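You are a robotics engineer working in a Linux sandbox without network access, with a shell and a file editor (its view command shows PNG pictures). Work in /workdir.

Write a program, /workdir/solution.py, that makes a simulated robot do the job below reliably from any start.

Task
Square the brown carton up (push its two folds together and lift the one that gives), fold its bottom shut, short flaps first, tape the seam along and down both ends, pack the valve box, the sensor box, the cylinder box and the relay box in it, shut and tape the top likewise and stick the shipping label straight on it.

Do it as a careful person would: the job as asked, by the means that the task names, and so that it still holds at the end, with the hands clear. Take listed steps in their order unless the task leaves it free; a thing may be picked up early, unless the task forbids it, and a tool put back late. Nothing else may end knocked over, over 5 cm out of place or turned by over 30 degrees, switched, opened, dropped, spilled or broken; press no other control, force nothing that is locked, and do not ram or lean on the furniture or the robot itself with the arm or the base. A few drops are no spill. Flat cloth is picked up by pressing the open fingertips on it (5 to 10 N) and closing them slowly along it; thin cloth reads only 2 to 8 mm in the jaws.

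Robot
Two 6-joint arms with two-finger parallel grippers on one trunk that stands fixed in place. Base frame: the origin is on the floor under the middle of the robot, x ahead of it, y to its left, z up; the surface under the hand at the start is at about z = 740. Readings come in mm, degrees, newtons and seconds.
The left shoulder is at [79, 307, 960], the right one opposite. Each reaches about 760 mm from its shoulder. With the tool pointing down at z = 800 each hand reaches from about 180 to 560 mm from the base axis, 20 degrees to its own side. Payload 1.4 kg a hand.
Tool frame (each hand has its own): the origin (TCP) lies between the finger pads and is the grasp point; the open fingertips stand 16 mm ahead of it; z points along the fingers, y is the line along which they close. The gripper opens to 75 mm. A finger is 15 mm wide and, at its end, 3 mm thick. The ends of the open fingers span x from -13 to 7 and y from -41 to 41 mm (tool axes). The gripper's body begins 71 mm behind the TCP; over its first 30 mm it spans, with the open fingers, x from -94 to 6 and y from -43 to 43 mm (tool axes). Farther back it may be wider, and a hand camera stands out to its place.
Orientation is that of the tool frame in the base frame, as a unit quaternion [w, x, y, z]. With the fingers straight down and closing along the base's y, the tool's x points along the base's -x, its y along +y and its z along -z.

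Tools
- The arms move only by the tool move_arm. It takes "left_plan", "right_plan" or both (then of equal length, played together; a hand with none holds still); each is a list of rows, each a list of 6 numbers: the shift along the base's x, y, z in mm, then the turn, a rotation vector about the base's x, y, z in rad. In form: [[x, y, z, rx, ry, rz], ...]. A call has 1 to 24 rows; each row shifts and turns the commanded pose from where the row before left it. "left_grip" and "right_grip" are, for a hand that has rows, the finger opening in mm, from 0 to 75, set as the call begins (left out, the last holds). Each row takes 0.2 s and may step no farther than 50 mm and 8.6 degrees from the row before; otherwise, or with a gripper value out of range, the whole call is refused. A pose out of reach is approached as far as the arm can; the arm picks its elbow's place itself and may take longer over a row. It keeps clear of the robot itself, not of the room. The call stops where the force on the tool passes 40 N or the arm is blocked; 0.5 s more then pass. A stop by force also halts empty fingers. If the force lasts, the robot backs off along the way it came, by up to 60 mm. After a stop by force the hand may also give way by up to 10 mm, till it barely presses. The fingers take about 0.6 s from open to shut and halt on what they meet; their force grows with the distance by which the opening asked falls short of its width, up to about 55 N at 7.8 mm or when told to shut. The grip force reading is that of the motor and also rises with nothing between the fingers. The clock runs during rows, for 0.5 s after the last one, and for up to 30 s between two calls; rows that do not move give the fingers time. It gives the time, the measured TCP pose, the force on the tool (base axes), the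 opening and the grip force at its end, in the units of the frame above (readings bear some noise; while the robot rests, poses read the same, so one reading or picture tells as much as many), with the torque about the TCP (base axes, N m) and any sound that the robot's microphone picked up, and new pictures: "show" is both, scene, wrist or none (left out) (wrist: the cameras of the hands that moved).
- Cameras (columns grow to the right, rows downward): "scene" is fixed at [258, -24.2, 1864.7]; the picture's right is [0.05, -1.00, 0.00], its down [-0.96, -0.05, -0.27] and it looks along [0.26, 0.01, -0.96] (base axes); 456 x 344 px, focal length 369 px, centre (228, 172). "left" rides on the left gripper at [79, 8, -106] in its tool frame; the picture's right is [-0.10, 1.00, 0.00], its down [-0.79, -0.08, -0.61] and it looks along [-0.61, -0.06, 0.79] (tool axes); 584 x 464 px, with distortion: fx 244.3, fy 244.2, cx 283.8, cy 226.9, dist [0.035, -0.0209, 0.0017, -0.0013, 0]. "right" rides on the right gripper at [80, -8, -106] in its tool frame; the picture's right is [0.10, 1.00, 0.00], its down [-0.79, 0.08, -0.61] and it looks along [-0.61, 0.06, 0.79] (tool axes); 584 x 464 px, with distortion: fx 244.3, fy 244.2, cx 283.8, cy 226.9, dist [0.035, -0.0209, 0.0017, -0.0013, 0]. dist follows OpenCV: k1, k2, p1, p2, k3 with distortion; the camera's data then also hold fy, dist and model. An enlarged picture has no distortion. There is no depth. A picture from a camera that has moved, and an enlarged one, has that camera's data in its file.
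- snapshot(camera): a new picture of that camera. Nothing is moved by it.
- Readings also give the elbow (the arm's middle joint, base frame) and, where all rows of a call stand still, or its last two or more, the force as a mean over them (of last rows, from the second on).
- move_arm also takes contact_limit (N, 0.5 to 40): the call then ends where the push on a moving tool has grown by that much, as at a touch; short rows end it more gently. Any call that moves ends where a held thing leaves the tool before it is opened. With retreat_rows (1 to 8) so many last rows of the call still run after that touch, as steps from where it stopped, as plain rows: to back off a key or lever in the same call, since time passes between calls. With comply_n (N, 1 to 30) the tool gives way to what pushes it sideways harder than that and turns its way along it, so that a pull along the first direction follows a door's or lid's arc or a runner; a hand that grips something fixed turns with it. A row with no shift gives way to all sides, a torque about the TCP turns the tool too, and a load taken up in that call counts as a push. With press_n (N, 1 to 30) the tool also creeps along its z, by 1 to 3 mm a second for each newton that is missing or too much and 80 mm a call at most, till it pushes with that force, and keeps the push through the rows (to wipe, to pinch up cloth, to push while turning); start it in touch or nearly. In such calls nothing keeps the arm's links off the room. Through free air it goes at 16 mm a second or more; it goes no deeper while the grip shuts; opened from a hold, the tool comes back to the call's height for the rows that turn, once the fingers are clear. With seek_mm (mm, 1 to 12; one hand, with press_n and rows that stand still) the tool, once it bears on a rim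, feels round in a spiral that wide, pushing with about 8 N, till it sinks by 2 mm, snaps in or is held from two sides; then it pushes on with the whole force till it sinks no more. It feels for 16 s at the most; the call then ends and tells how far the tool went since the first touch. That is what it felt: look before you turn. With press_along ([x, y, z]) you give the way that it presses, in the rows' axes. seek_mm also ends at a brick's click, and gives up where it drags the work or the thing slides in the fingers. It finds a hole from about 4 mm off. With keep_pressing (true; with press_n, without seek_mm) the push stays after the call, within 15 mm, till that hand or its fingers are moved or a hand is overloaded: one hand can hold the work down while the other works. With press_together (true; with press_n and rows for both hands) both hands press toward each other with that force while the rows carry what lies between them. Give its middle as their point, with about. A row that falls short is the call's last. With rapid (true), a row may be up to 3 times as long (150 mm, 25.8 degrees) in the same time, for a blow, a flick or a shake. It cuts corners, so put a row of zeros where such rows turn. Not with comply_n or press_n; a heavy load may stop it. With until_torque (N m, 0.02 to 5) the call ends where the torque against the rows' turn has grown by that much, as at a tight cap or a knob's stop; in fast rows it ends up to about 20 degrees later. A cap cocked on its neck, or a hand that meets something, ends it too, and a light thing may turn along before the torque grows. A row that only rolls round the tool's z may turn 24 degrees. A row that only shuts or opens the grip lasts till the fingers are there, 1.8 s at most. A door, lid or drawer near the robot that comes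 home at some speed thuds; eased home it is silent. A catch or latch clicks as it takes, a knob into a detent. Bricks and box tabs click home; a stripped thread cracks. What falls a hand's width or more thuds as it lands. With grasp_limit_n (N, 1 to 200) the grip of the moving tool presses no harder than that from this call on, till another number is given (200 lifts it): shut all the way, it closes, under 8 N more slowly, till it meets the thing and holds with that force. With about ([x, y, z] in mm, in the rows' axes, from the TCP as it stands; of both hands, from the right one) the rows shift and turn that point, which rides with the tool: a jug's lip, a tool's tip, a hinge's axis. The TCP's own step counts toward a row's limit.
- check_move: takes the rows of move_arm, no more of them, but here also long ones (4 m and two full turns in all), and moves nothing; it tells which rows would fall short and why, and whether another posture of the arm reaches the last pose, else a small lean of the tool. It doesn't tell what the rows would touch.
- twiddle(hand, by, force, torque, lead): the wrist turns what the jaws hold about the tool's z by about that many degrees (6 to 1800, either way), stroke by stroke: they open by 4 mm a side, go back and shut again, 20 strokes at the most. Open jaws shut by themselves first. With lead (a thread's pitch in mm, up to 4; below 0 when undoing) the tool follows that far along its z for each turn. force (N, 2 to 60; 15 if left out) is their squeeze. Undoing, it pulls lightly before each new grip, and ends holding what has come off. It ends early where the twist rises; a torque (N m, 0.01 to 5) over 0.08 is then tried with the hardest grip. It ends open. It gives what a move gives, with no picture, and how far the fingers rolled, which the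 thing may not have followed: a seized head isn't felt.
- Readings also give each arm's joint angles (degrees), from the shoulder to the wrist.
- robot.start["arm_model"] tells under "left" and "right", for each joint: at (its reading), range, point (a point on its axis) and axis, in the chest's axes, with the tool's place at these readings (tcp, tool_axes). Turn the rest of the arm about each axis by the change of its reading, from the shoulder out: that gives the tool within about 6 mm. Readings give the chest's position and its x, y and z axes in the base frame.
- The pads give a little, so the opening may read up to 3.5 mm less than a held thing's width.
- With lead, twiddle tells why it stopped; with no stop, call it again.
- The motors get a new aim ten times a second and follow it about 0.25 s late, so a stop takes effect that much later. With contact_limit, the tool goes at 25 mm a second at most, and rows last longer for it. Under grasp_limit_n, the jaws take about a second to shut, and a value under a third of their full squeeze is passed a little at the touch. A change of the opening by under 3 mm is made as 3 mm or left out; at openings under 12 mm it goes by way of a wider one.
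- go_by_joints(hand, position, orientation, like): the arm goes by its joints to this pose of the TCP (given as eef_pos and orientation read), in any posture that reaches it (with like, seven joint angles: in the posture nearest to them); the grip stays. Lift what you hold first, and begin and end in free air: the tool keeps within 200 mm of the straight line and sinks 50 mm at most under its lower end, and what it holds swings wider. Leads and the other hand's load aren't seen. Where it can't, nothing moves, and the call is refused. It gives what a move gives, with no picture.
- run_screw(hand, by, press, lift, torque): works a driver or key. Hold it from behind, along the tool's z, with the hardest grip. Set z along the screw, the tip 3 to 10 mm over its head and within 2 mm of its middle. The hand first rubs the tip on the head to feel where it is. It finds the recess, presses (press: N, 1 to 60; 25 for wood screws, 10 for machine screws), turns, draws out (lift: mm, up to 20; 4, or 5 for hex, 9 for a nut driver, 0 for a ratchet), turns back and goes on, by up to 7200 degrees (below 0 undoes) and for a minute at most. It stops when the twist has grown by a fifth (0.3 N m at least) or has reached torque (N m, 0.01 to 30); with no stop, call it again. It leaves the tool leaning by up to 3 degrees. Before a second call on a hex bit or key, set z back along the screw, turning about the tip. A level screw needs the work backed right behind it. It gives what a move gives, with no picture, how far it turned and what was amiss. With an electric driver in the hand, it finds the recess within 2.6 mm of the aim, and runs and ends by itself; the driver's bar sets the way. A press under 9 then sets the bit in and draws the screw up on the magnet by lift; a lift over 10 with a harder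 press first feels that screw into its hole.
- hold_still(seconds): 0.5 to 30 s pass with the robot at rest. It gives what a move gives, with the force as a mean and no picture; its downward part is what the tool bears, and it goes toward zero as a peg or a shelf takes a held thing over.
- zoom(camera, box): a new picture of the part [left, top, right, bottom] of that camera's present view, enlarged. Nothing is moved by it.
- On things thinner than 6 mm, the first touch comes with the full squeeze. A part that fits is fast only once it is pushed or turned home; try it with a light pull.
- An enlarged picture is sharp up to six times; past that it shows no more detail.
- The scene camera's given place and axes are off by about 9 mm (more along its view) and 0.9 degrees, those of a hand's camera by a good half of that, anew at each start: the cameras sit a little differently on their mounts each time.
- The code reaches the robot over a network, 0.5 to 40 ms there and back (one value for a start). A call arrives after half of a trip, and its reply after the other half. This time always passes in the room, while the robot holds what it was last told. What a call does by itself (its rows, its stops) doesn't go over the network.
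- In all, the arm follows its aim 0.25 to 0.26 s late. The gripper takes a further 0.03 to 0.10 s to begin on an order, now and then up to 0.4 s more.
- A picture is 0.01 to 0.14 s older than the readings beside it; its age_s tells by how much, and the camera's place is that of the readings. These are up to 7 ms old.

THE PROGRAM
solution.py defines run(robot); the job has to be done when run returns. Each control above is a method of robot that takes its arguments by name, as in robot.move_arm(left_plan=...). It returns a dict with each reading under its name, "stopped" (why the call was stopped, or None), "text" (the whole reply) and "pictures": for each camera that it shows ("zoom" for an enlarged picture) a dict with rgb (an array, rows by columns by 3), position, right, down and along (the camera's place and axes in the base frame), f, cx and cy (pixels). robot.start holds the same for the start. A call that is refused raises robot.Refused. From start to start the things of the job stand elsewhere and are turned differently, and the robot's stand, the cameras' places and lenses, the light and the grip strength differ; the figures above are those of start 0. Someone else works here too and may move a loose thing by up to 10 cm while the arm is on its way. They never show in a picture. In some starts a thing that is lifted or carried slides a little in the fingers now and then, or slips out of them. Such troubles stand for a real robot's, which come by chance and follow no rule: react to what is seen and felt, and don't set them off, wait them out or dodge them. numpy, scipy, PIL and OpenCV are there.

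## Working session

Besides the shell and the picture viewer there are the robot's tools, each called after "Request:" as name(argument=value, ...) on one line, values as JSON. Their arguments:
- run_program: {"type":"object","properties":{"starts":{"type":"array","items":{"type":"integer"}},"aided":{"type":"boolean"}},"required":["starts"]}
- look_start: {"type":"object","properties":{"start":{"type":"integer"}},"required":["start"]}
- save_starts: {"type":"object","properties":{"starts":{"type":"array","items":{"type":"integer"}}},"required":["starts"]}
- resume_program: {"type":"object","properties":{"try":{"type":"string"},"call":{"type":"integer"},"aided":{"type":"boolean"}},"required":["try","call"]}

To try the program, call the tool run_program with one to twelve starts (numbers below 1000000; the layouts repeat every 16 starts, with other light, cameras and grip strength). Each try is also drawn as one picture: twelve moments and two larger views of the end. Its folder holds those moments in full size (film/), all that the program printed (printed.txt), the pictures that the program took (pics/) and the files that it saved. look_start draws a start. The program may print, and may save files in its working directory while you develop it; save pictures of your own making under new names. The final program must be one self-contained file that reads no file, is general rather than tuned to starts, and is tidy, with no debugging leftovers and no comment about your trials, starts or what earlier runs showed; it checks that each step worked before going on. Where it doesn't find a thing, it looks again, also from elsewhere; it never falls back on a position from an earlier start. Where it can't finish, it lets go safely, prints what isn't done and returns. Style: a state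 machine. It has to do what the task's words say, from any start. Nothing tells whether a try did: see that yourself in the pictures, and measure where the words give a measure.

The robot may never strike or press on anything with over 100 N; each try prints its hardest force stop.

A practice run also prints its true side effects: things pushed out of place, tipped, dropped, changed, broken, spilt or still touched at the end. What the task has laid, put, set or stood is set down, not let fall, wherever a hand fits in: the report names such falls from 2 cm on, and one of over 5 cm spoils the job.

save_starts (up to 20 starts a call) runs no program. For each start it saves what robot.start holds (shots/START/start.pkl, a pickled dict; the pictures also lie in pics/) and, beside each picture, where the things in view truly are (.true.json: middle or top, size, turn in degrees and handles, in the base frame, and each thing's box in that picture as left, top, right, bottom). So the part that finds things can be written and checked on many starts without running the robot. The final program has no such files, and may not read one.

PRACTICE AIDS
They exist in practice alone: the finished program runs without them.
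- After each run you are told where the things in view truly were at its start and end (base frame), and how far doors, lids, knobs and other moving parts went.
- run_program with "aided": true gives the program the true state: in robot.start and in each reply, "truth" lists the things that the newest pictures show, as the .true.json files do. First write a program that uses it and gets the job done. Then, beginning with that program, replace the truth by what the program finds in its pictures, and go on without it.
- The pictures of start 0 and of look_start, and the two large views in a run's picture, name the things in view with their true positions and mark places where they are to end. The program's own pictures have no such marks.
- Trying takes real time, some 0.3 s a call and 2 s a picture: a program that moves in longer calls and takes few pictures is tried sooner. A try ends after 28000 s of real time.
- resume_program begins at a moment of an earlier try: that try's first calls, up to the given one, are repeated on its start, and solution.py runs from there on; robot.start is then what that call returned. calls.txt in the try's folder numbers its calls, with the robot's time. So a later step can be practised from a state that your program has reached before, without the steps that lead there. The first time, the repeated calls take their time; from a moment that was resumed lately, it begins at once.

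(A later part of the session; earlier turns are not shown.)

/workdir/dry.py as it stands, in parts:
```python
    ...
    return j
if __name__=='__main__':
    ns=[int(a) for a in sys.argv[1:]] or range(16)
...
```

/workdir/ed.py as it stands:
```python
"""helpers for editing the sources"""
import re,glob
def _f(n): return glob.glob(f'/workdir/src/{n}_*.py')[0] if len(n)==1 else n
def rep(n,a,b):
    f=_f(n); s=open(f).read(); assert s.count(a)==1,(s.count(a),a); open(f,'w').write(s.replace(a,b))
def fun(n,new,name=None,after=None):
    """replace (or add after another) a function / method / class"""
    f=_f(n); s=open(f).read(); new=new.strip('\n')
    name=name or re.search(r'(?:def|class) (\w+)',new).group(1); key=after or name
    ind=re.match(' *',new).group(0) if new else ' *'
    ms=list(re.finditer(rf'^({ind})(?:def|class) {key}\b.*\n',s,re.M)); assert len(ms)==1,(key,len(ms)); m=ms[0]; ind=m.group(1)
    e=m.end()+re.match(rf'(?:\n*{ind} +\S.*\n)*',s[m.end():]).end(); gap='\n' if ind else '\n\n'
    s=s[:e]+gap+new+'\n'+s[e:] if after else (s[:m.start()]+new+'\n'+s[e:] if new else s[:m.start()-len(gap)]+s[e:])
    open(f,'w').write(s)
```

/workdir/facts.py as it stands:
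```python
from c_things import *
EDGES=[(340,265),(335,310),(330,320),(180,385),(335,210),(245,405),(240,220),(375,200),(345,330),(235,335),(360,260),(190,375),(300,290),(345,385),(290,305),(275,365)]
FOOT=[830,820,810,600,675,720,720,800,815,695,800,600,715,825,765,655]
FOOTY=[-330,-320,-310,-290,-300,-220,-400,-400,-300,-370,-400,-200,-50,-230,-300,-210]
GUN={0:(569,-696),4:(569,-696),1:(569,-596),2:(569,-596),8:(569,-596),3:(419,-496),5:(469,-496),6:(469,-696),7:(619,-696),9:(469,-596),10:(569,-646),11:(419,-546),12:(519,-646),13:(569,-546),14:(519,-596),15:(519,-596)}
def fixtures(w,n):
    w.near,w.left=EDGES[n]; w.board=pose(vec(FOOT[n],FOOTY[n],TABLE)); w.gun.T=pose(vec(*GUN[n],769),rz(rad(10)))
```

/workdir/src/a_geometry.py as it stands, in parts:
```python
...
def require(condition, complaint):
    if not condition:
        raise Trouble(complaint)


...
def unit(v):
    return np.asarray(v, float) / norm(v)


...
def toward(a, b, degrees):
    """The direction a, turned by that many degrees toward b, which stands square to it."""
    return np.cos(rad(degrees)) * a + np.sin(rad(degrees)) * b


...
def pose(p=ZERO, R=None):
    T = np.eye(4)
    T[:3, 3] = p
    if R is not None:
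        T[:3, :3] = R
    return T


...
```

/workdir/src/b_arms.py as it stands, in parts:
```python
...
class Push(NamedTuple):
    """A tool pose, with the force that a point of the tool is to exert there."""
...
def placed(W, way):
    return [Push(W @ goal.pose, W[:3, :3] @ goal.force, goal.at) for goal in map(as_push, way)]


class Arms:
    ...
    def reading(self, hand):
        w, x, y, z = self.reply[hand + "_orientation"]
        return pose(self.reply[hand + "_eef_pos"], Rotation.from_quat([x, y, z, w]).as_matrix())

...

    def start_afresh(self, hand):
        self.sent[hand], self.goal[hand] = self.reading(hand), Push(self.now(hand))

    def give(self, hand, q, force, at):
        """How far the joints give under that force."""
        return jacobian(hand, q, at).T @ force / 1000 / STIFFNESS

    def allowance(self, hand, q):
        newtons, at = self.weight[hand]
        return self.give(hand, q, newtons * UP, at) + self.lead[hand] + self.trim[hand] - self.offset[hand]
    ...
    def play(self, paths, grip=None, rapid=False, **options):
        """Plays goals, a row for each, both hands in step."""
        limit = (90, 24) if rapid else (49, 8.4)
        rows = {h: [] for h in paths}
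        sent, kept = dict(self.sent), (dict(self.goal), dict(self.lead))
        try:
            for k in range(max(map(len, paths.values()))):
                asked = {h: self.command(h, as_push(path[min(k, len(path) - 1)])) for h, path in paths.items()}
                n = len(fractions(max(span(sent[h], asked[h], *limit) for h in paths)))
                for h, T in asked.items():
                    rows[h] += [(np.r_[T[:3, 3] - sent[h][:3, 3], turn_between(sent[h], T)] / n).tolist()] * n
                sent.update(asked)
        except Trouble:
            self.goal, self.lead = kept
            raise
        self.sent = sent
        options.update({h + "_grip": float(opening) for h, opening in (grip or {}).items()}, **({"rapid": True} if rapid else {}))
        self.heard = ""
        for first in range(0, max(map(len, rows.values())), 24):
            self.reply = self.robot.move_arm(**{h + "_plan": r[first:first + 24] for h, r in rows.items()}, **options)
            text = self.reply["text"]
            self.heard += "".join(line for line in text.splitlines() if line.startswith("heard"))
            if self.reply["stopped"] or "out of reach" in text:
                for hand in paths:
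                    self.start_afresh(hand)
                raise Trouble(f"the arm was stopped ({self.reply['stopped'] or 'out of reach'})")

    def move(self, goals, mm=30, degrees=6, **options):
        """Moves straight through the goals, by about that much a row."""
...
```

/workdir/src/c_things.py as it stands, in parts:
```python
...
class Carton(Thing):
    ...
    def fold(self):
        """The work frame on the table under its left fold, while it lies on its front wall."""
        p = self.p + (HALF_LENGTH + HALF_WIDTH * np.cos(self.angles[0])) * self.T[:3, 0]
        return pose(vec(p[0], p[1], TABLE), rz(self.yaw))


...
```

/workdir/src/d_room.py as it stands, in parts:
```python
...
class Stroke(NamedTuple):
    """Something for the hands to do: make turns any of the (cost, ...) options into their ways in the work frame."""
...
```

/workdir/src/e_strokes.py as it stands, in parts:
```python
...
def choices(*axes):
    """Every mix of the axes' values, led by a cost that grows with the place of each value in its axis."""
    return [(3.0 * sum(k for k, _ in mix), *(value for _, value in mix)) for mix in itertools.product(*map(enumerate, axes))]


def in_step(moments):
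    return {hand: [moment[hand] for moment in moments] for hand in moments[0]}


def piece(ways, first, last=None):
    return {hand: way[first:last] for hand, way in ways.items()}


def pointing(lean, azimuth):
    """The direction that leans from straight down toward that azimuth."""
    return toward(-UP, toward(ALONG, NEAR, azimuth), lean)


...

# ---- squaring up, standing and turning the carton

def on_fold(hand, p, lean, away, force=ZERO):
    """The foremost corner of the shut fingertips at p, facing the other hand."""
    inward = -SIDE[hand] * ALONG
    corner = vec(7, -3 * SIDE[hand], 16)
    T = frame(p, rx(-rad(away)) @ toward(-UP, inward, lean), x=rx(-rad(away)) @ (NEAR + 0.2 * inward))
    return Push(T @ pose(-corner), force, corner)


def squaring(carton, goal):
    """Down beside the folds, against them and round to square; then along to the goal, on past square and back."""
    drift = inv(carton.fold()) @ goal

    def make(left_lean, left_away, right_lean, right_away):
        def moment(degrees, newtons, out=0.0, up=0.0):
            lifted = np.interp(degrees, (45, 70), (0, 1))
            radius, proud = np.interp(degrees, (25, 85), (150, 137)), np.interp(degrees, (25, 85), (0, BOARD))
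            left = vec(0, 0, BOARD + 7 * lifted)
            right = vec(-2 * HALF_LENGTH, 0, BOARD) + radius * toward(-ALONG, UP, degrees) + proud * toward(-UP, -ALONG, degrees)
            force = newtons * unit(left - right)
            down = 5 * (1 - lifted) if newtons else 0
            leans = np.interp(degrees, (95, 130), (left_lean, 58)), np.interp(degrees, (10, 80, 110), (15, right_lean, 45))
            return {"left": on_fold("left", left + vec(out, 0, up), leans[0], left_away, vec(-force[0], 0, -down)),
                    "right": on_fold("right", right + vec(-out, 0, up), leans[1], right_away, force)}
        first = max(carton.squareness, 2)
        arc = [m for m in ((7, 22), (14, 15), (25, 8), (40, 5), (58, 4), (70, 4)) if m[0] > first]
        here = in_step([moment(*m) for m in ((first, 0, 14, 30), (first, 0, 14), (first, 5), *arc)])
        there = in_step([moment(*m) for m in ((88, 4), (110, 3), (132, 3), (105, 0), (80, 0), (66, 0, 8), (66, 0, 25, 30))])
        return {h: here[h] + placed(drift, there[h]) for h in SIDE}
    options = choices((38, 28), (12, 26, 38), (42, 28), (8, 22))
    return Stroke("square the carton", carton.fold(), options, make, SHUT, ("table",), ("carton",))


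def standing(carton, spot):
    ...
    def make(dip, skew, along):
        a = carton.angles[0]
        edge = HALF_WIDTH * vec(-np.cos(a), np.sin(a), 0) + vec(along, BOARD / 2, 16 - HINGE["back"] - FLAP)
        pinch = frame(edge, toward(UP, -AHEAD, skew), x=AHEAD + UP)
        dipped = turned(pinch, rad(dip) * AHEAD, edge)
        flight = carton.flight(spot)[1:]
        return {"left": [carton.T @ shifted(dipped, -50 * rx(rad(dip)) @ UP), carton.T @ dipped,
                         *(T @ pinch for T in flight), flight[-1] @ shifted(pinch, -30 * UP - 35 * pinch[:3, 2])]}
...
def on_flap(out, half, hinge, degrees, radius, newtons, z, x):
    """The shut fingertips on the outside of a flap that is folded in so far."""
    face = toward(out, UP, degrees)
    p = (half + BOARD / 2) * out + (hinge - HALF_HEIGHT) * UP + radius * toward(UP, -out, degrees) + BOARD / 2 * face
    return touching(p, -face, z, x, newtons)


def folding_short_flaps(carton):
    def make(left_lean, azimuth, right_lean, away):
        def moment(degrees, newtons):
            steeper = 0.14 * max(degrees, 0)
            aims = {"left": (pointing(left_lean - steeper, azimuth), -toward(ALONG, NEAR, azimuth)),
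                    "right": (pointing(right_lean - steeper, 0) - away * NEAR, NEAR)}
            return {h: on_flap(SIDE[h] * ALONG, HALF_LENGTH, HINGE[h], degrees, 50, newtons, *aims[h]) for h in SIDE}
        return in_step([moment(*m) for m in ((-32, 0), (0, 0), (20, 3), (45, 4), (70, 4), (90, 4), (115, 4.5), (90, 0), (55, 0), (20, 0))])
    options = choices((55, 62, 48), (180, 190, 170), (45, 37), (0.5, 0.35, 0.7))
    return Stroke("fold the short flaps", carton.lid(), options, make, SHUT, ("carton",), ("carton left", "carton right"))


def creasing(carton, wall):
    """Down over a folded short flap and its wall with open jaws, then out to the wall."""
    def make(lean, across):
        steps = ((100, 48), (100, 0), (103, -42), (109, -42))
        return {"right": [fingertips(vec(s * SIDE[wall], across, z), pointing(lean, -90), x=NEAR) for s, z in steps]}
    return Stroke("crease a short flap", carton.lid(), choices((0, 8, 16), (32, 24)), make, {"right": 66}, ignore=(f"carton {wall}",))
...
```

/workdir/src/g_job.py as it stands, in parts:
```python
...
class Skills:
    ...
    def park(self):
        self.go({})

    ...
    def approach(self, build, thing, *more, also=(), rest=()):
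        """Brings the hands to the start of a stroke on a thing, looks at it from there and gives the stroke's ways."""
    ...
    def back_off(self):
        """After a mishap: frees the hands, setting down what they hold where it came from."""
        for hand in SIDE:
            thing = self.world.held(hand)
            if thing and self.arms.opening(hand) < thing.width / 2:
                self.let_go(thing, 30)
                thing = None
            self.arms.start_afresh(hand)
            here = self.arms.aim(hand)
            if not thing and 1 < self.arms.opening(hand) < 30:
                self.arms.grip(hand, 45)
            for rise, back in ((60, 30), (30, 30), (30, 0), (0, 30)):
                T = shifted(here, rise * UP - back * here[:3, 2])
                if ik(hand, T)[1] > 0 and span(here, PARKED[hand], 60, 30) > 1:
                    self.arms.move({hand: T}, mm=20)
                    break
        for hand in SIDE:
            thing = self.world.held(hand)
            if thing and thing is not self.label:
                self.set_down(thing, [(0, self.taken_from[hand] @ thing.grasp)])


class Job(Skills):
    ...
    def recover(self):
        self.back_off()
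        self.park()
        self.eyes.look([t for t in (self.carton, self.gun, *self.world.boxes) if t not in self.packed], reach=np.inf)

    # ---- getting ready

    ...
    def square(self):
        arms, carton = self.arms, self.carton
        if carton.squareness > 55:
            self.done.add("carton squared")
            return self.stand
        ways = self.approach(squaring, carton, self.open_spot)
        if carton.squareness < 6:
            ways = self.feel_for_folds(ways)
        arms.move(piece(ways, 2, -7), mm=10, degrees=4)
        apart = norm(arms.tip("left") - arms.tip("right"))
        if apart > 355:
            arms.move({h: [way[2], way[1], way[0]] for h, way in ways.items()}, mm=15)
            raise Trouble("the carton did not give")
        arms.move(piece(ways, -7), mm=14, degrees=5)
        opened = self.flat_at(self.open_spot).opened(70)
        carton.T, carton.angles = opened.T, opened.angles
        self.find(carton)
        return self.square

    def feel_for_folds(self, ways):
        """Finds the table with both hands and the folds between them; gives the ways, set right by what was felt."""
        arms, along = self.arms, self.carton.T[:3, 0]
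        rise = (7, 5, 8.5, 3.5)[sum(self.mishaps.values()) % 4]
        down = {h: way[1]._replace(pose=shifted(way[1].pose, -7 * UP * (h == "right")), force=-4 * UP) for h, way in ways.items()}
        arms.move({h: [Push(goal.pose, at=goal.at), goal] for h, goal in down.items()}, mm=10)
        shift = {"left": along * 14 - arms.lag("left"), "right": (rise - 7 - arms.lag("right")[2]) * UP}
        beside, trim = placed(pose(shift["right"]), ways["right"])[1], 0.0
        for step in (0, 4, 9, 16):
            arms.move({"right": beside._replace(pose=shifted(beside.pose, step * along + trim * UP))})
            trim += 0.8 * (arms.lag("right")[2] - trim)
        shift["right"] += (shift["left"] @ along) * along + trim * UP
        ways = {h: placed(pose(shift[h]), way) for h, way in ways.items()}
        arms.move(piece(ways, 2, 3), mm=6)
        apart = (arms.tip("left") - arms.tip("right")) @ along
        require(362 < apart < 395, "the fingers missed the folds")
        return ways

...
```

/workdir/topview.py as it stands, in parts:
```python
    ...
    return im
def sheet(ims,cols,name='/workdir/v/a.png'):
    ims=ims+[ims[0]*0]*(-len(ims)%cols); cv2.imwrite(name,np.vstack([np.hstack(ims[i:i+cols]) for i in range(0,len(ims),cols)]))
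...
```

Request:
run_program(starts=[1,9], aided=true)

```text
start 1: the program ran to its end; ended at 142 s after 101 calls; force stops 2, the hardest at 40 N; side effects: none; picture: runs/053_start1/film.png
truly, at the start (base frame, mm): brown carton middle [520.0, -205.0, 742.0], turned -90.0 degrees; valve box middle [457.0, 202.0, 758.0], turned -145.0 degrees; brown carton inside top [475.0, -205.0, 818.0], turned -90.0 degrees; sensor box middle [409.0, 15.0, 754.0], turned -85.0 degrees; cylinder box middle [610.0, 170.0, 756.0], turned 90.0 degrees; relay box middle [574.0, -47.0, 757.0], turned 66.0 degrees; shipping label middle [665.0, 10.0, 815.0], turned -90.0 degrees; brown carton front bottom flap middle [431.0, -205.0, 742.0], turned to 0.0 degrees (shut 90.0, open 0.0); brown carton back bottom flap middle [431.0, -355.0, 751.0], turned to 0.0 degrees (shut 90.0, open 0.0); brown carton left bottom flap middle [435.0, -170.0, 748.0], turned to 0.0 degrees (shut 90.0, open 0.0); brown carton back wall middle [520.0, -355.0, 751.0], turned to 178.0 degrees (shut 90.0, open 0.0); brown carton left wall middle [520.0, -170.0, 748.0], turned to 2.0 degrees (shut 90.0, open 0.0); brown carton front top flap middle [609.0, -205.0, 742.0], turned to 0.0 degrees (shut 90.0, open 0.0); brown carton left top flap middle [605.0, -170.0, 748.0], turned to 0.0 degrees (shut 90.0, open 0.0); brown carton back top flap middle [609.0, -355.0, 751.0], turned to 0.0 degrees (shut 90.0, open 0.0)
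truly, at the end (base frame, mm): brown carton middle [447.0, -189.0, 742.0], turned -93.0 degrees; valve box middle [462.0, 200.0, 758.0], turned -142.0 degrees; brown carton inside top [403.0, -187.0, 818.0], turned -93.0 degrees; sensor box middle [495.0, 115.0, 754.0], turned 29.0 degrees; cylinder box middle [610.0, 170.0, 756.0], turned 90.0 degrees; relay box middle [408.0, 257.0, 757.0], turned 58.0 degrees; shipping label middle [665.0, 10.0, 815.0], turned -90.0 degrees; brown carton right bottom flap middle [354.0, -367.0, 767.0], turned to 0.1 degrees (shut 90.0, open 0.0); brown carton back bottom flap middle [352.0, -327.0, 796.0], turned to 0.0 degrees (shut 90.0, open 0.0); brown carton right wall middle [439.0, -371.0, 767.0], turned to 19.5 degrees (shut 90.0, open 0.0); brown carton back wall middle [441.0, -331.0, 796.0], turned to 160.5 degrees (shut 90.0, open 0.0)
truly, parts that move: brown carton front bottom flap turns from 90 (shut) to 0 (open) degrees: 0 at the start, 0 to 0.8 on the way, 0.8 at the end; brown carton back bottom flap turns from 90 (shut) to 0 (open) degrees: 0 at the start, 0 to 0 on the way, 0 at the end; brown carton left bottom flap turns from 90 (shut) to 0 (open) degrees: 0 at the start, 0 to 0 on the way, 0 at the end; brown carton back wall turns from 90 (shut) to 0 (open) degrees: 178 at the start, 103.4 to 178 on the way, 160.5 at the end; brown carton left wall turns from 90 (shut) to 0 (open) degrees: 2 at the start, 2 to 76.6 on the way, 19.5 at the end; brown carton front top flap turns from 90 (shut) to 0 (open) degrees: 0 at the start, 0 to 1 on the way, 1 at the end; brown carton left top flap turns from 90 (shut) to 0 (open) degrees: 0 at the start, 0 to 0 on the way, 0 at the end; brown carton back top flap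 turns from 90 (shut) to 0 (open) degrees: 0 at the start, 0 to 0 on the way, 0 at the end
square: the carton did not give
square: the carton did not give
square: the arm was stopped (stopped in row 5 (left hand): the force on the tool passed its limit at 40 N (the readings are from after the stop); the commanded pose is now the measured one)
square: the arm was stopped (stopped in row 4 (left hand): the force on the tool passed its limit at 40 N (the readings are from after the stop); the commanded pose is now the measured one)

start 9: the program ran to its end; ended at 113 s after 86 calls; force stops 0; side effects: none; picture: runs/053_start9/film.png
truly, at the start (base frame, mm): brown carton middle [477.0, -153.0, 742.0], turned -82.0 degrees; valve box middle [434.0, 100.0, 758.0], turned -24.0 degrees; brown carton inside top [433.0, -159.0, 818.0], turned -82.0 degrees; sensor box middle [338.0, -15.0, 754.0], turned 172.0 degrees; cylinder box middle [312.0, 83.0, 756.0], turned 41.0 degrees; relay box middle [551.0, 118.0, 757.0], turned -96.0 degrees; shipping label middle [624.0, 10.0, 815.0], turned -102.0 degrees; brown carton front bottom flap middle [389.0, -165.0, 742.0], turned to 0.0 degrees (shut 90.0, open 0.0); brown carton left bottom flap middle [388.0, -130.0, 748.0], turned to 0.0 degrees (shut 90.0, open 0.0); brown carton back bottom flap middle [410.0, -314.0, 751.0], turned to 0.0 degrees (shut 90.0, open 0.0); brown carton left wall middle [472.0, -118.0, 748.0], turned to 2.0 degrees (shut 90.0, open 0.0); brown carton back wall middle [498.0, -302.0, 751.0], turned to 178.0 degrees (shut 90.0, open 0.0); brown carton front top flap middle [565.0, -141.0, 742.0], turned to 0.0 degrees (shut 90.0, open 0.0); brown carton left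 top flap middle [556.0, -107.0, 748.0], turned to 0.0 degrees (shut 90.0, open 0.0); brown carton back top flap middle [586.0, -289.0, 751.0], turned to 0.0 degrees (shut 90.0, open 0.0); label feeder middle [655.0, 3.0, 777.0], turned -102.0 degrees
truly, at the end (base frame, mm): brown carton middle [375.0, -164.0, 866.0], turned -47.0 degrees; valve box middle [432.0, 138.0, 758.0], turned 2.0 degrees; brown carton inside top [431.0, -112.0, 911.0], turned -47.0 degrees; sensor box middle [350.0, 213.0, 754.0], turned 63.0 degrees; cylinder box middle [312.0, 83.0, 756.0], turned 41.0 degrees; relay box middle [551.0, 118.0, 757.0], turned -96.0 degrees; shipping label middle [624.0, 10.0, 815.0], turned -102.0 degrees; red tape gun middle [469.0, -596.0, 769.0], turned 10.0 degrees
truly, parts that move: brown carton front bottom flap turns from 90 (shut) to 0 (open) degrees: 0 at the start, -20.2 to 0.5 on the way, -6.7 at the end; brown carton left bottom flap turns from 90 (shut) to 0 (open) degrees: 0 at the start, 0 to 47.1 on the way, 21.9 at the end; brown carton back bottom flap turns from 90 (shut) to 0 (open) degrees: 0 at the start, -11.4 to 2.6 on the way, -1.3 at the end; brown carton left wall turns from 90 (shut) to 0 (open) degrees: 2 at the start, 2 to 72.6 on the way, 72.5 at the end; brown carton back wall turns from 90 (shut) to 0 (open) degrees: 178 at the start, 107.4 to 178 on the way, 107.5 at the end; brown carton front top flap turns from 90 (shut) to 0 (open) degrees: 0 at the start, 0 to 1.4 on the way, 1.4 at the end; brown carton left top flap turns from 90 (shut) to 0 (open) degrees: 0 at the start, -1.4 to 1.3 on the way, -1.4 at the end; brown carton back top flap turns from 90 (shut) to 0 (open) degrees: 0 at the start, -1.1 to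 0 on the way, -0.9 at the end
fold_short_flaps: the short flaps did not fold
fold_short_flaps: no clear way to fold the short flaps
fold_short_flaps: no clear way to fold the short flaps
fold_short_flaps: no clear way to fold the short flaps
```

```bash
cd /workdir; cut -c1-210 runs/053_start1/log.txt | sed -n '1,20p;36,125p'
```

```text
== [0] survey t0 wall0 pics0
   [1] park t2 L lag[0. 0. 0.] F[-0. -0.  1.] g75.0 R lag[1. 2. 0.] F[0. 0. 1.] g75.0  | (520,-280,746) y90 roll90 sq2 
   [2] look  cpu0.0 carton (520,-280,746) y90 roll90 sq2 ; tape gun (569,-596,769) y10; feeder (696,10,777) y0; label (665,10,815) y0; valve box (457,202,758) y-145; cylinder box (610,170,756) y90; sensor box (
== [2] make_room t2 wall2 pics1
   [3] approach t5 L lag[ 1.  4. -1.] F[0. 1. 0.] g68.0  
   [5] look l cpu0.0 sensor box (409,15,754) y-85;
   [6] settle t6 L lag[-0.  2.  1.] F[0. 0. 0.] g68.0  
   [7] take t7 L lag[ 4. -1.  1.] F[ 0. -0. -1.] g68.0  
   [8] grip t10 L lag[ 3. -3.  4.] F[ 0. -0.  1.] g35.6  
   [9] take t11 L lag[ 2. -1.  1.] F[ 0. -0. -0.] g35.6  
   [10] set_down t16 L lag[-0.  2. -2.] F[ 0.  0. -1.] g35.6  
   [11] set_down t18 L lag[ 2.  0. -1.] F[-0.  0. -2.] g35.6  
   [12] let_go t19 L lag[2. 0. 2.] F[-0.  0.  0.] g55.4  
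   [13] set_down t20 L lag[-0.  0.  1.] F[-0.  0. -1.] g55.4  
== [13] make_room t20 wall20 pics3
   [14] approach t24 L lag[0. 0. 0.] F[ 0. -0.  1.] g55.4 R lag[ 0. -2. -1.] F[-0. -1.  1.] g72.0  
   [16] look r cpu0.0 relay box (574,-47,757) y66;
   [17] take t25 R lag[-1.  1. -1.] F[ 0.  0. -1.] g72.0  
   [18] grip t28 R lag[1. 3. 5.] F[ 0.  1. -1.] g39.5  
   [19] take t29 R lag[-1.  1.  0.] F[ 0.  1. -1.] g39.5  
   [34] look lr cpu0.1 carton (461,-258,746) y93 roll90 sq2 ;
   [35] settle t51 L lag[ 0. -1.  3.] F[-0.  0.  0.] g0.0 R lag[-0. -1. -1.] F[ 0. -0. -0.] g0.0  
   [36] feel_for_folds t53 L lag[ 2. -1. -5.] F[ 0. -0. -4.] g0.0 R lag[ 5. -2.  0.] F[ 0.  0. -4.] g0.0  
   [37] feel_for_folds t54 R lag[ 8. -5.  4.] F[ 0. -1.  0.] g0.0  
   [38] feel_for_folds t54 R lag[ 4. -2.  4.] F[ 0. -0. -0.] g0.0  
   [39] feel_for_folds t55 R lag[ 5. -1.  4.] F[0. 0. 0.] g0.0  
   [40] feel_for_folds t56 R lag[4. 0. 4.] F[0. 0. 1.] g0.0  | (461,-253,746) y93 roll90 sq2 
   [41] feel_for_folds t57 L lag[ 1.  1. -2.] F[ 0. -4. -5.] g0.0 R lag[ 8. -6.  4.] F[ 0.  5. -1.] g0.0  | (460,-237,747) y92 roll90 sq2 
   [42] square t62 L lag[ 0. -8.  4.] F[ 0. -6. -1.] g0.0 R lag[-17.  54.   6.] F[ 0. 14. -5.] g0.0  | (470,-214,808) y96 roll90 sq2 
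   [43] square t65 L lag[ 4. -1.  3.] F[-0.  0. -0.] g0.0 R lag[ 4. -3. -0.] F[ 1. -0. -1.] g0.0  | (458,-227,746) y92 roll90 sq2 
!! square: the carton did not give
   [44] back_off t67 L lag[-3.  1. -8.] F[ 1. -1. -1.] g0.0  
   [45] back_off t68 R lag[-0.  4. -6.] F[ 1.  1. -2.] g0.0  
   [46] park t71 L lag[ -5.   3. -12.] F[  0.   3. -12.] g0.0 R lag[-3.  4. -8.] F[-1. -1. -2.] g0.0  
   [47] look  cpu0.0 carton (458,-227,746) y92 roll90 sq2 ; tape gun (569,-596,769) y10; valve box (462,200,758) y-142; cylinder box (610,170,756) y90; sensor box (495,115,754) y29; relay box (408,257,757) y58;
== [47] square t71 wall80 pics12
   [48] approach t74 L lag[ -6.   1. -13.] F[ 1. -2. -2.] g0.0 R lag[-3.  5. -8.] F[ 1.  1. -2.] g0.0  
   [51] look lr cpu0.1 carton (458,-227,746) y92 roll90 sq2 ;
   [52] settle t74 L lag[-1.  1. -4.] F[-0.  0. -0.] g0.0 R lag[-0.  1. -1.] F[ 0.  0. -0.] g0.0  
   [53] feel_for_folds t76 L lag[ 2. -1. -4.] F[ 0. -1. -4.] g0.0 R lag[ 2. -0. -0.] F[-0.  0. -4.] g0.0  
   [54] feel_for_folds t77 R lag[ 4. -3.  2.] F[ 0. -0.  0.] g0.0  
   [55] feel_for_folds t77 R lag[ 2. -1.  3.] F[-0. -0.  1.] g0.0  
   [56] feel_for_folds t78 R lag[ 4. -2.  4.] F[-0. -0.  1.] g0.0  
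   [57] feel_for_folds t79 R lag[2. 0. 3.] F[-0.  0.  1.] g0.0  | (458,-223,746) y92 roll90 sq2 
   [58] feel_for_folds t80 L lag[ 1.  1. -2.] F[-0. -4. -5.] g0.0 R lag[ 6. -6.  3.] F[-0.  4.  1.] g0.0  | (457,-206,747) y92 roll90 sq2 
   [59] square t85 L lag[ 0. -4.  4.] F[-0. -4. -0.] g0.0 R lag[-26.  56.   1.] F[ 0. 14. -6.] g0.0  | (472,-186,810) y97 roll90 sq2 
   [60] square t88 L lag[3. 1. 5.] F[0. 1. 1.] g0.0 R lag[ 1. -2.  2.] F[ 0. -0. -1.] g0.0  | (456,-200,746) y91 roll90 sq2 
!! square: the carton did not give
   [61] back_off t90 L lag[-2.  2.  3.] F[-1.  1. -0.] g0.0  
   [62] back_off t92 R lag[-2.  0.  0.] F[ 0. -0.  1.] g0.0  
   [63] park t94 L lag[ -5.   1. -11.] F[ 1.  2. -7.] g0.0 R lag[-4.  2. -8.] F[-1. -1. -5.] g0.0  | (456,-200,746) y92 roll90 sq2 
   [64] look  cpu0.0 carton (456,-200,746) y92 roll90 sq2 ; tape gun (569,-596,769) y10; valve box (462,200,758) y-142; cylinder box (610,170,756) y90; sensor box (495,115,754) y29; relay box (408,257,757) y58;
== [64] square t94 wall109 pics16
   [65] approach t96 L lag[ -7.   1. -12.] F[ 1. -2. -2.] g0.0 R lag[-3.  4. -8.] F[ 1.  1. -2.] g0.0  | (456,-200,746) y91 roll90 sq2 
   [68] look lr cpu0.1 carton (456,-200,746) y91 roll90 sq2 ;
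   [69] settle t97 L lag[-5. -0. -5.] F[-0. -1. -2.] g0.0 R lag[-1.  2. -3.] F[ 0.  1. -1.] g0.0  
   [70] feel_for_folds t99 L lag[ 1. -3. -4.] F[ 0. -1. -5.] g0.0 R lag[4. 0. 0.] F[ 0.  0. -5.] g0.0  
   [71] feel_for_folds t100 R lag[ 4. -2.  2.] F[ 1. -0. -1.] g0.0  
   [72] feel_for_folds t100 R lag[0. 0. 0.] F[-0.  0.  1.] g0.0  
   [73] feel_for_folds t101 R lag[ 2. -0.  1.] F[-0.  0.  0.] g0.0  
   [74] feel_for_folds t102 R lag[2. 2. 1.] F[-0.  1. -0.] g0.0  | (456,-198,746) y91 roll90 sq2 
   [75] feel_for_folds t103 L lag[ 1.  2. -3.] F[-0. -5. -5.] g0.0 R lag[ 6. -6. -0.] F[ 1.  5. -3.] g0.0  | (455,-178,747) y90 roll90 sq2 
   [76] square t108 L lag[ 0. -2.  3.] F[-1. -4. -1.] g0.0 R lag[-7.  2. -6.] F[ 0.  5. -3.] g0.0  | (460,-131,812) y93 roll90 sq66 
   [77] !move_arm: stopped in row 5 (left hand): the force on the tool passed its limit at 40 N (the readings are from after the stop); the commanded pose is now the measured one
   [77] square t109 L lag[0. 0. 0.] F[0. 0. 1.] g0.0 R lag[0. 0. 0.] F[-0. -0. -0.] g0.0  | (462,-153,818) y92 roll90 sq77 
!! square: the arm was stopped (stopped in row 5 (left hand): the force on the tool passed its limit at 40 N (the readings are from after the stop); the commanded pose is now the measured one)
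   [78] back_off t111 L lag[ 14. -11.  27.] F[-0.  1.  4.] g0.0  | (452,-139,846) y94 roll93 sq74 
   [79] back_off t112 R lag[ 2. -7.  9.] F[-1. -2.  2.] g0.0  | (442,-186,769) y93 roll90 sq20 
   [80] park t115 L lag[ 2.  2. -0.] F[-0.  1. -2.] g0.0 R lag[ 2. -9.  1.] F[-0. -0. -1.] g0.0  | (442,-187,770) y93 roll90 sq20 
   [81] look  cpu0.0 carton (442,-187,770) y93 roll90 sq20 ; tape gun (569,-596,769) y10; valve box (462,200,758) y-142; cylinder box (610,170,756) y90; sensor box (495,115,754) y29; relay box (408,257,757) y58
== [81] square t115 wall131 pics20
   [82] approach t117 L lag[-0.  1. -0.] F[-0.  0. -1.] g0.0 R lag[ 3. -4.  0.] F[-1. -1.  2.] g0.0  | (442,-187,769) y93 roll90 sq20 
   [85] look lr cpu0.1 carton (442,-187,769) y93 roll90 sq20 ;
   [86] settle t118 L lag[-1.  2. -1.] F[-0.  0. -0.] g0.0 R lag[ 3. -4.  3.] F[-0. -1.  2.] g0.0  
   [87] square t122 L lag[-1. 15. -8.] F[-0.  1.  2.] g0.0 R lag[  7. -15.   2.] F[ 0. -1.  1.] g0.0  | (442,-199,769) y91 roll90 sq19 
   [89] square t129 L lag[ 3. -1.  4.] F[-0.  0.  1.] g0.0 R lag[ 0. -1.  0.] F[-0. -0.  0.] g0.0  | (444,-260,769) y87 roll90 sq20 
   [90] park t132 L lag[2. 1. 1.] F[0. 0. 0.] g0.0 R lag[ 1. -8.  2.] F[-0. -0. -1.] g0.0  
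   [91] look  cpu0.0 carton (444,-260,769) y87 roll90 sq20 ;
== [91] square t132 wall151 pics24
   [92] approach t135 L lag[-1.  1. -1.] F[-0.  0. -0.] g0.0 R lag[ 1. -4.  0.] F[-1. -1.  2.] g0.0  
   [95] look lr cpu0.1 carton (444,-260,769) y87 roll90 sq20 ;
   [96] settle t136 L lag[-1.  1. -1.] F[-0.  0. -0.] g0.0 R lag[-1. -2.  0.] F[-0. -1.  1.] g0.0  
   [97] !move_arm: stopped in row 4 (left hand): the force on the tool passed its limit at 40 N (the readings are from after the stop); the commanded pose is now the measured one
   [97] square t137 L lag[0. 0. 0.] F[0. 0. 1.] g0.0 R lag[0. 0. 0.] F[ 1.  0. -3.] g0.0  
!! square: the arm was stopped (stopped in row 4 (left hand): the force on the tool passed its limit at 40 N (the readings are from after the stop); the commanded pose is now the measured one)
   [98] back_off t138 L lag[ 4. -2.  6.] F[0. 0. 1.] g0.0  
   [99] back_off t140 R lag[-2.  5. -2.] F[ 1.  1. -3.] g0.0  
   [100] park t142 L lag[2. 1. 0.] F[-0.  0. -1.] g0.0 R lag[-2.  2. -3.] F[-1. -1. -3.] g0.0  
   [101] look  cpu0.0 carton (444,-260,769) y87 roll90 sq20 ; tape gun (569,-596,769) y10; valve box (462,200,758) y-142; cylinder box (610,170,756) y90; sensor box (495,115,754) y29; relay box (408,257,757) y5
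== [101] square t142 wall161 pics28
== [101] end t142 wall161 pics28
```

```bash
cd /workdir; cut -c1-210 runs/053_start9/log.txt | sed -n '/== .* slide/,$p' | head -48
```

```text
== [25] slide t34 wall35 pics5
   [26] approach t37 L lag[-0. -2. -4.] F[-0.  0. -4.] g55.2 R lag[-3.  0. -1.] F[ 0.  0. -0.] g75.0  
   [28] look r cpu0.0 carton (487,-227,746) y98 roll90 sq2 ;
   [29] settle t38 R lag[-3.  0. -1.] F[-0.  0.  0.] g75.0  
   [30] slide t42 R lag[ 4. -1.  3.] F[ 0. -1.  2.] g75.0  | (438,-252,746) y93 roll90 sq2 
   [31] park t44 R lag[-1.  1. -1.] F[-0. -0. -0.] g75.0  | (438,-252,746) y93 roll91 sq2 
   [32] look  cpu0.0 carton (438,-252,746) y93 roll91 sq2 ;
== [32] slide t44 wall48 pics8
== [32] square t44 wall48 pics8
   [33] approach t47 L lag[-2. -1. -2.] F[ 0. -1. -1.] g0.0 R lag[-0.  3. -1.] F[ 0.  1. -2.] g0.0  | (438,-252,746) y93 roll90 sq2 
   [36] look lr cpu0.1 carton (438,-252,746) y93 roll90 sq2 ;
   [37] settle t48 L lag[ 0. -1.  1.] F[ 0. -0. -0.] g0.0 R lag[-2.  3. -2.] F[ 0.  1. -2.] g0.0  
   [38] feel_for_folds t50 L lag[ 3. -3.  2.] F[ 0. -0. -4.] g0.0 R lag[ 4. -1.  1.] F[ 0.  0. -4.] g0.0  
   [39] feel_for_folds t50 R lag[ 5. -3.  5.] F[-0. -0. -0.] g0.0  
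   [40] feel_for_folds t51 R lag[ 4. -5.  3.] F[-0. -1.  2.] g0.0  
   [41] feel_for_folds t52 R lag[ 3. -4.  4.] F[-1. -1.  2.] g0.0  
   [42] feel_for_folds t53 R lag[ 2. -4.  3.] F[-1. -1.  2.] g0.0  | (438,-251,746) y93 roll90 sq2 
   [43] feel_for_folds t54 L lag[ 1.  2. -2.] F[ 0. -4. -5.] g0.0 R lag[ 4. -4.  2.] F[-0.  5. -0.] g0.0  | (437,-237,747) y93 roll90 sq2 
   [44] square t59 L lag[1. 1. 4.] F[-0. -3.  0.] g0.0 R lag[-9.  0. -8.] F[-2.  4. -4.] g0.0  | (441,-189,813) y96 roll90 sq68 
   [46] square t65 L lag[4. 1. 6.] F[0. 1. 2.] g0.0 R lag[ 0. -6. -1.] F[-1. -2.  1.] g0.0  | (442,-203,812) y94 roll90 sq67 
   [47] park t68 L lag[ 2.  1. -1.] F[ 0.  1. -1.] g0.0 R lag[-0. -2.  2.] F[-0. -0.  0.] g0.0  | (443,-203,812) y94 roll90 sq66 
   [48] look  cpu0.0 carton (443,-203,812) y94 roll90 sq66 ;
== [48] square t68 wall76 pics12
== [48] stand t68 wall76 pics12
   [49] approach t73 L lag[-1.  1. -4.] F[-0. -0.  0.] g43.9  | (442,-203,812) y94 roll90 sq67 
   [51] look l cpu0.0 carton (442,-203,812) y94 roll90 sq67 ;
   [52] settle t74 L lag[-1.  1. -4.] F[ 0. -0. -0.] g43.9  
   [53] stand t75 L lag[ 2. -0.  2.] F[ 1. -1. -0.] g43.9  
   [54] grip t76 L lag[  1.   6. -10.] F[-0.  1. -2.] g2.8  | (439,-197,811) y92 roll92 sq50 bb-11
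   [56] stand t82 L lag[ -2.   2. -19.] F[ 1. -1. -2.] g2.5  | (431,-138,871) y123 roll-178 sq60 bb2
   [57] grip t83 L lag[ 0.  1. -8.] F[-0.  0. -1.] g33.6  | (430,-144,866) y123 roll180 sq60 
   [58] stand t84 L lag[1. 3. 5.] F[-1.  1.  2.] g33.6  
   [59] park t87 L lag[ 2.  1. -2.] F[ 0.  1. -2.] g33.6  | ?
   [60] look  cpu0.0 carton (430,-130,867) y120 roll180 sq67 ;
== [60] stand t87 wall99 pics15
== [60] fold_short_flaps t87 wall99 pics15
   [61] approach t90 L lag[ 1. -1.  1.] F[-1.  1.  1.] g0.0 R lag[ 1. -1. -2.] F[ 0. -0. -0.] g0.0  | (430,-144,866) y123 roll180 sq60 
   [64] look lr cpu0.1 carton (430,-144,866) y123 roll180 sq60 ;
   [65] approach t91 L lag[-0.  0.  1.] F[ 0. -0. -0.] g0.0 R lag[ 1. -1. -5.] F[-0. -0.  0.] g0.0  
   [68] look lr cpu0.1 carton (430,-144,866) y123 roll180 sq60 ;
   [69] settle t92 L lag[-0.  1. -1.] F[0. 0. 0.] g0.0 R lag[2. 0. 4.] F[1. 0. 0.] g0.0  
   [70] fold_short_flaps t96 L lag[ -1.  -3. -43.] F[  5.  -7. -17.] g0.0 R lag[-36.  42.   2.] F[-1.  7. -7.] g0.0  | (458,-145,866) y130 roll-180 sq68 lb47 rb3 fb-20
   [71] fold_short_flaps t98 L lag[ 2. -1. -0.] F[0. 0. 0.] g0.0 R lag[-1.  3.  6.] F[0. 0. 1.] g0.0  | (444,-130,866) y133 roll180 sq73 lb22 rb3 fb-7
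!! fold_short_flaps: the short flaps did not fold
   [72] back_off t100 L lag[ 1. -0. -5.] F[ 1. -1. -2.] g0.0  | (444,-130,866) y133 roll-180 sq72 lb22 rb3 fb-7
   [73] back_off t101 R lag[-0. -1.  5.] F[-0.  0. -1.] g0.0  
   [74] park t104 L lag[-0.  2. -6.] F[ 0.  1. -2.] g0.0 R lag[-1. -1.  3.] F[ 0. -1.  1.] g0.0  | ?
   [75] look  cpu0.0 carton (430,-144,866) y123 roll180 sq60 ; tape gun (469,-596,769) y10; valve box (432,138,758) y2; cylinder box (312,83,756) y41; sensor box (350,213,754) y63; relay box (551,118,757) y-96;
```

```bash
cd /workdir; export OMP_NUM_THREADS=1 OPENBLAS_NUM_THREADS=1; python3 - <<'EOF'
from ed import *
fun('e','''
def squaring(carton, goal):
    """Down beside the folds, against them and round to square; then along to the goal, on past square and back."""
    drift = inv(carton.fold()) @ goal

    def make(left_lean, left_away, right_lean, right_away):
        def moment(degrees, newtons, out=0.0, up=0.0):
            lifted = np.interp(degrees, (45, 70), (0, 1))
            radius, proud = np.interp(degrees, (25, 85), (150, 137)), np.interp(degrees, (25, 85), (4, BOARD))
            left = vec(15 * lifted * np.tan(rad(degrees - 90)), 0, BOARD + 15 * lifted)
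            right = vec(-2 * HALF_LENGTH, 0, BOARD) + radius * toward(-ALONG, UP, degrees) + proud * toward(-UP, -ALONG, degrees)
            force = newtons * unit(left - right)
            down = 5 * (1 - lifted) if newtons else 0
            leans = np.interp(degrees, (95, 130), (left_lean, 62)), np.interp(degrees, (10, 80, 110), (0, right_lean, 45))
            return {"left": on_fold("left", left + vec(out, 0, up), leans[0], left_away, vec(-force[0], 0, -down)),
                    "right": on_fold("right", right + vec(-out, 0, up), leans[1], right_away, force)}
        first = max(carton.squareness, 2)
        arc = [m for m in ((3, 22), (6, 24), (10, 20), (16, 13), (25, 8), (40, 5), (58, 4), (70, 4)) if m[0] > first]
        here = in_step([moment(*m) for m in ((first, 0, BESIDE, 30), (first, 0, BESIDE), (first, 4), *arc)])
        there = in_step([moment(*m) for m in ((88, 4), (112, 4), (136, 4), (108, 0), (80, 0), (66, 0, 8), (66, 0, 25, 30))])
        return {h: here[h] + placed(drift, there[h]) for h in SIDE}
    options = choices((38, 28), (12, 26, 38), (42, 28), (8, 22))
    return Stroke("square the carton", carton.fold(), options, make, SHUT, ("table",), ("carton",))
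''')
rep('e','''# ---- squaring up, standing and turning the carton
''','''# ---- squaring up, standing and turning the carton

BESIDE = 14.0

''')
fun('g','''
    def feel_for_folds(self, ways):
        """Sets both hands on the table and pushes the carton against the left one; gives the ways, set right by what was felt."""
        arms, along = self.arms, self.carton.T[:3, 0]
        flat = self.carton.squareness < 4
        down = {"left": ways["left"][1], "right": placed(pose(-4 * flat * UP), ways["right"])[1]}
        arms.move({h: [goal, goal._replace(force=-4 * UP * (flat or h == "left"))] for h, goal in down.items()}, mm=10)
        shift = {"left": BESIDE * along - arms.lag("left")}
        shift["right"] = (shift["left"] @ along) * along + flat * (2 - arms.lag("right")[2]) * UP
        ways = {h: placed(pose(shift[h]), way[:-7]) + placed(pose(shift[h] * UP), way[-7:]) for h, way in ways.items()}
        arms.move({"right": placed(pose(-BESIDE * along), ways["right"])[1]})
        arms.move(piece(ways, 2, 3), mm=7)
        require(not flat or 360 < (arms.tip("left") - arms.tip("right")) @ along < 398, "the fingers missed the folds")
        return ways
''')
rep('g','''        ways = self.approach(squaring, carton, self.open_spot)
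        if carton.squareness < 6:
            ways = self.feel_for_folds(ways)
''','''        ways = self.feel_for_folds(self.approach(squaring, carton, self.open_spot))
''')
fun('e','''
def folding_short_flaps(carton):
    """A first push toward the carton's sharp corners squares it, so that the flaps pass between the long ones."""
    def make(left_lean, azimuth, right_lean, away):
        def moment(degrees, newtons, aside=0.0, skew=0.0):
            steeper = 0.14 * max(degrees, 0)
            aims = {"left": (pointing(left_lean - steeper, azimuth), -toward(ALONG, NEAR, azimuth)),
                    "right": (pointing(right_lean - steeper, 0) - away * NEAR, NEAR)}
            along_wall = aside * toward(NEAR, ALONG, skew)
            shifts = {"left": 46 * along_wall, "right": -28 * along_wall}
            return {h: placed(pose(shifts[h]), [on_flap(SIDE[h] * ALONG, HALF_LENGTH, HINGE[h], degrees, 50, newtons, *aims[h])])[0] for h in SIDE}
        skew = 90 - carton.squareness
        squaring_up = [(-32, 0, 1, skew), (0, 0, 1, skew), (12, 3, 1), (40, 5, 1), (5, 0, 1)] if skew > 12 else [(-32, 0)]
        return in_step([moment(*m) for m in (*squaring_up, (0, 0), (20, 3), (45, 4), (70, 4), (90, 4), (115, 4.5), (90, 0), (55, 0), (20, 0))])
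    options = choices((55, 62, 48), (180, 190, 170), (45, 37), (0.5, 0.35, 0.7))
    return Stroke("fold the short flaps", carton.lid(), options, make, SHUT, ("carton",), ("carton left", "carton right"))
''')
fun('b','''
    def start_afresh(self, hand):
        """Takes it that the hand, free of outside force, has got to where it was told."""
        self.sent[hand] = fk(hand, ik(hand, self.reading(hand))[0] + self.lead[hand])
        self.ease(hand)

    def ease(self, hand):
        self.goal[hand] = Push(self.now(hand))
''')
rep('b','''                for hand in paths:
                    self.start_afresh(hand)''','''                for hand in paths:
                    self.lead[hand] = np.zeros(6)
                    self.start_afresh(hand)''')
rep('g','''            self.arms.start_afresh(hand)
            here''','''            self.arms.ease(hand)
            here''')
rep('g','''        self.back_off()
        self.park()
''','''        self.back_off()
        self.park()
        for hand in SIDE:
            self.arms.start_afresh(hand)
''')
rep('e','vec(along, BOARD / 2, 16 - HINGE["back"] - FLAP)','vec(along, BOARD + 1, 18 - HINGE["back"] - FLAP)')
EOF
python3 why.py 9 short 2>&1 | grep -A16 "^fold the short" | head -17| cut -c1-200; python3 dry.py | sort -n | grep '!!'
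cat > recview.py <<'EOF'
"""recview.py try first last [cols scale]: montage of the recorded pictures"""
import sys,glob,pickle,cv2,numpy as np
def records(f):
    with open(glob.glob(f'/workdir/runs/{f}*/rec.pkl')[0],'rb') as h:
        while True:
            try: yield pickle.load(h)
            except Exception: return
def sheet(ims,cols,s=1.,name='/workdir/v/a.png'):
    W,H=int(584*s),int(450*s); ims=[cv2.resize(i,(W,H),interpolation=cv2.INTER_AREA) for i in ims]; ims+=[ims[0]*0]*(-len(ims)%cols)
    cv2.imwrite(name,np.vstack([np.hstack(ims[i:i+cols]) for i in range(0,len(ims),cols)]))
if __name__=='__main__':
    a=sys.argv; ims=[]
    for k,n,d in records(a[1]):
        if k=='pic' and int(a[2])<=n<=int(a[3]):
            im=cv2.imdecode(np.frombuffer(d['pic']['rgb'],np.uint8),1)[...,::-1].copy(); cv2.putText(im,f'{n} {d["args"].get("camera","")}',(5,25),0,.9,(0,255,255),2); ims.append(im)
    sheet(ims,int(a[4]) if len(a)>4 else 4,float(a[5]) if len(a)>5 else .7)
EOF
python3 recview.py 053_start9 3 64 5 .66
```

```text
fold the short flaps [(6, [48, 170, 37, 0.7]), (6, [48, 190, 37, 0.7]), (6, [48, 180, 37, 0.7]), (6, [62, 170, 37, 0.7]), (6, [62, 190, 37, 0.7]), (6, [62, 180, 37, 0.7]), (6, [55, 170, 37, 0.7]), (6,
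0 left m42 q[ 47.  -9. 133.   2.  79.  -8.] carton front flap -1#20 81 | right m11 q[-11.  49.  50.  75.  36. -23.] carton back flap -1#21 95 | arms 276
1 left m48 q[ 48.  -3. 125.   4.  80.  -7.] carton front flap -1#20 67 | right m15 q[ -9.  43.  59.  69.  36. -19.] carton front flap -1#30 86 | arms 245
2 left m45 q[ 50.   3. 117.   7.  82.  -6.] carton front flap -1#18 42 | right m19 q[ -6.  38.  67.  63.  38. -16.] carton front flap -1#30 67 | arms 208
3 left m40 q[ 51.  11. 108.  12.  83.  -6.] carton front flap -1#18 17 | right m25 q[ -3.  32.  77.  53.  42. -12.] carton front flap -1#30 47 | arms 161
4 left m46 q[ 50.   1. 120.   5.  81.  -6.] carton front flap -1#18 49 | right m18 q[ -7.  40.  64.  65.  37. -17.] carton front flap -1#30 73 | arms 220
5 left m45 q[ 41.   2. 119.   5.  75. -11.] carton front flap -1#18 65 | right m21 q[-10.  36.  70.  66.  36. -21.] carton front flap -1#19 77 | arms 220
6 left m42 q[ 43.   8. 111.  10.  76. -11.] carton front flap -1#18 50 | right m25 q[ -7.  31.  78.  60.  38. -18.] carton front flap -1#19 62 | arms 182
7 left m38 q[ 44.  15. 104.  14.  78. -11.] carton front flap -1#18 35 | right m29 q[ -4.  26.  86.  52.  42. -14.] carton front flap -1#19 41 | arms 141
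8 left m35 q[ 45.  20.  98.  18.  79. -11.] carton front flap -1#18 29 | right m33 q[ -1.  23.  93.  44.  45. -12.] carton front flap -1#19 21 | arms 115
9 left m33 q[ 45.  23.  95.  20.  80. -11.] carton front flap -1#18 27 | right m35 q[  0.  21.  98.  38.  48. -11.] carton front flap -1#19 9 | arms 103
10 left m32 q[ 46.  27.  93.  23.  81. -11.] carton front flap -1#18 26 | right m37 q[  1.  22. 102.  33.  51. -11.] carton front flap -1#19 6 | arms 94
11 left m33 q[ 45.  23.  95.  20.  80. -11.] carton front flap -1#18 27 | right m35 q[  0.  21.  98.  38.  48. -11.] carton front flap -1#19 9 | arms 103
12 left m37 q[ 44.  17. 101.  16.  79. -11.] carton front flap -1#18 32 | right m31 q[ -3.  24.  89.  48.  43. -13.] carton front flap -1#19 32 | arms 129
13 left m42 q[ 43.   8. 111.  10.  76. -11.] carton front flap -1#18 50 | right m25 q[ -7.  31.  78.  60.  38. -18.] carton front flap -1#19 62 | arms 182
fold_short_flaps cpu 0.7 sim 13.5 [55, 180, 45, 0.7]
crease a short flap [(10, [8, 32]), (10, [8, 24]), (7, [16, 32]), (7, [16, 24]), (1, [0, 32]), (-32, [0, 24])]
```

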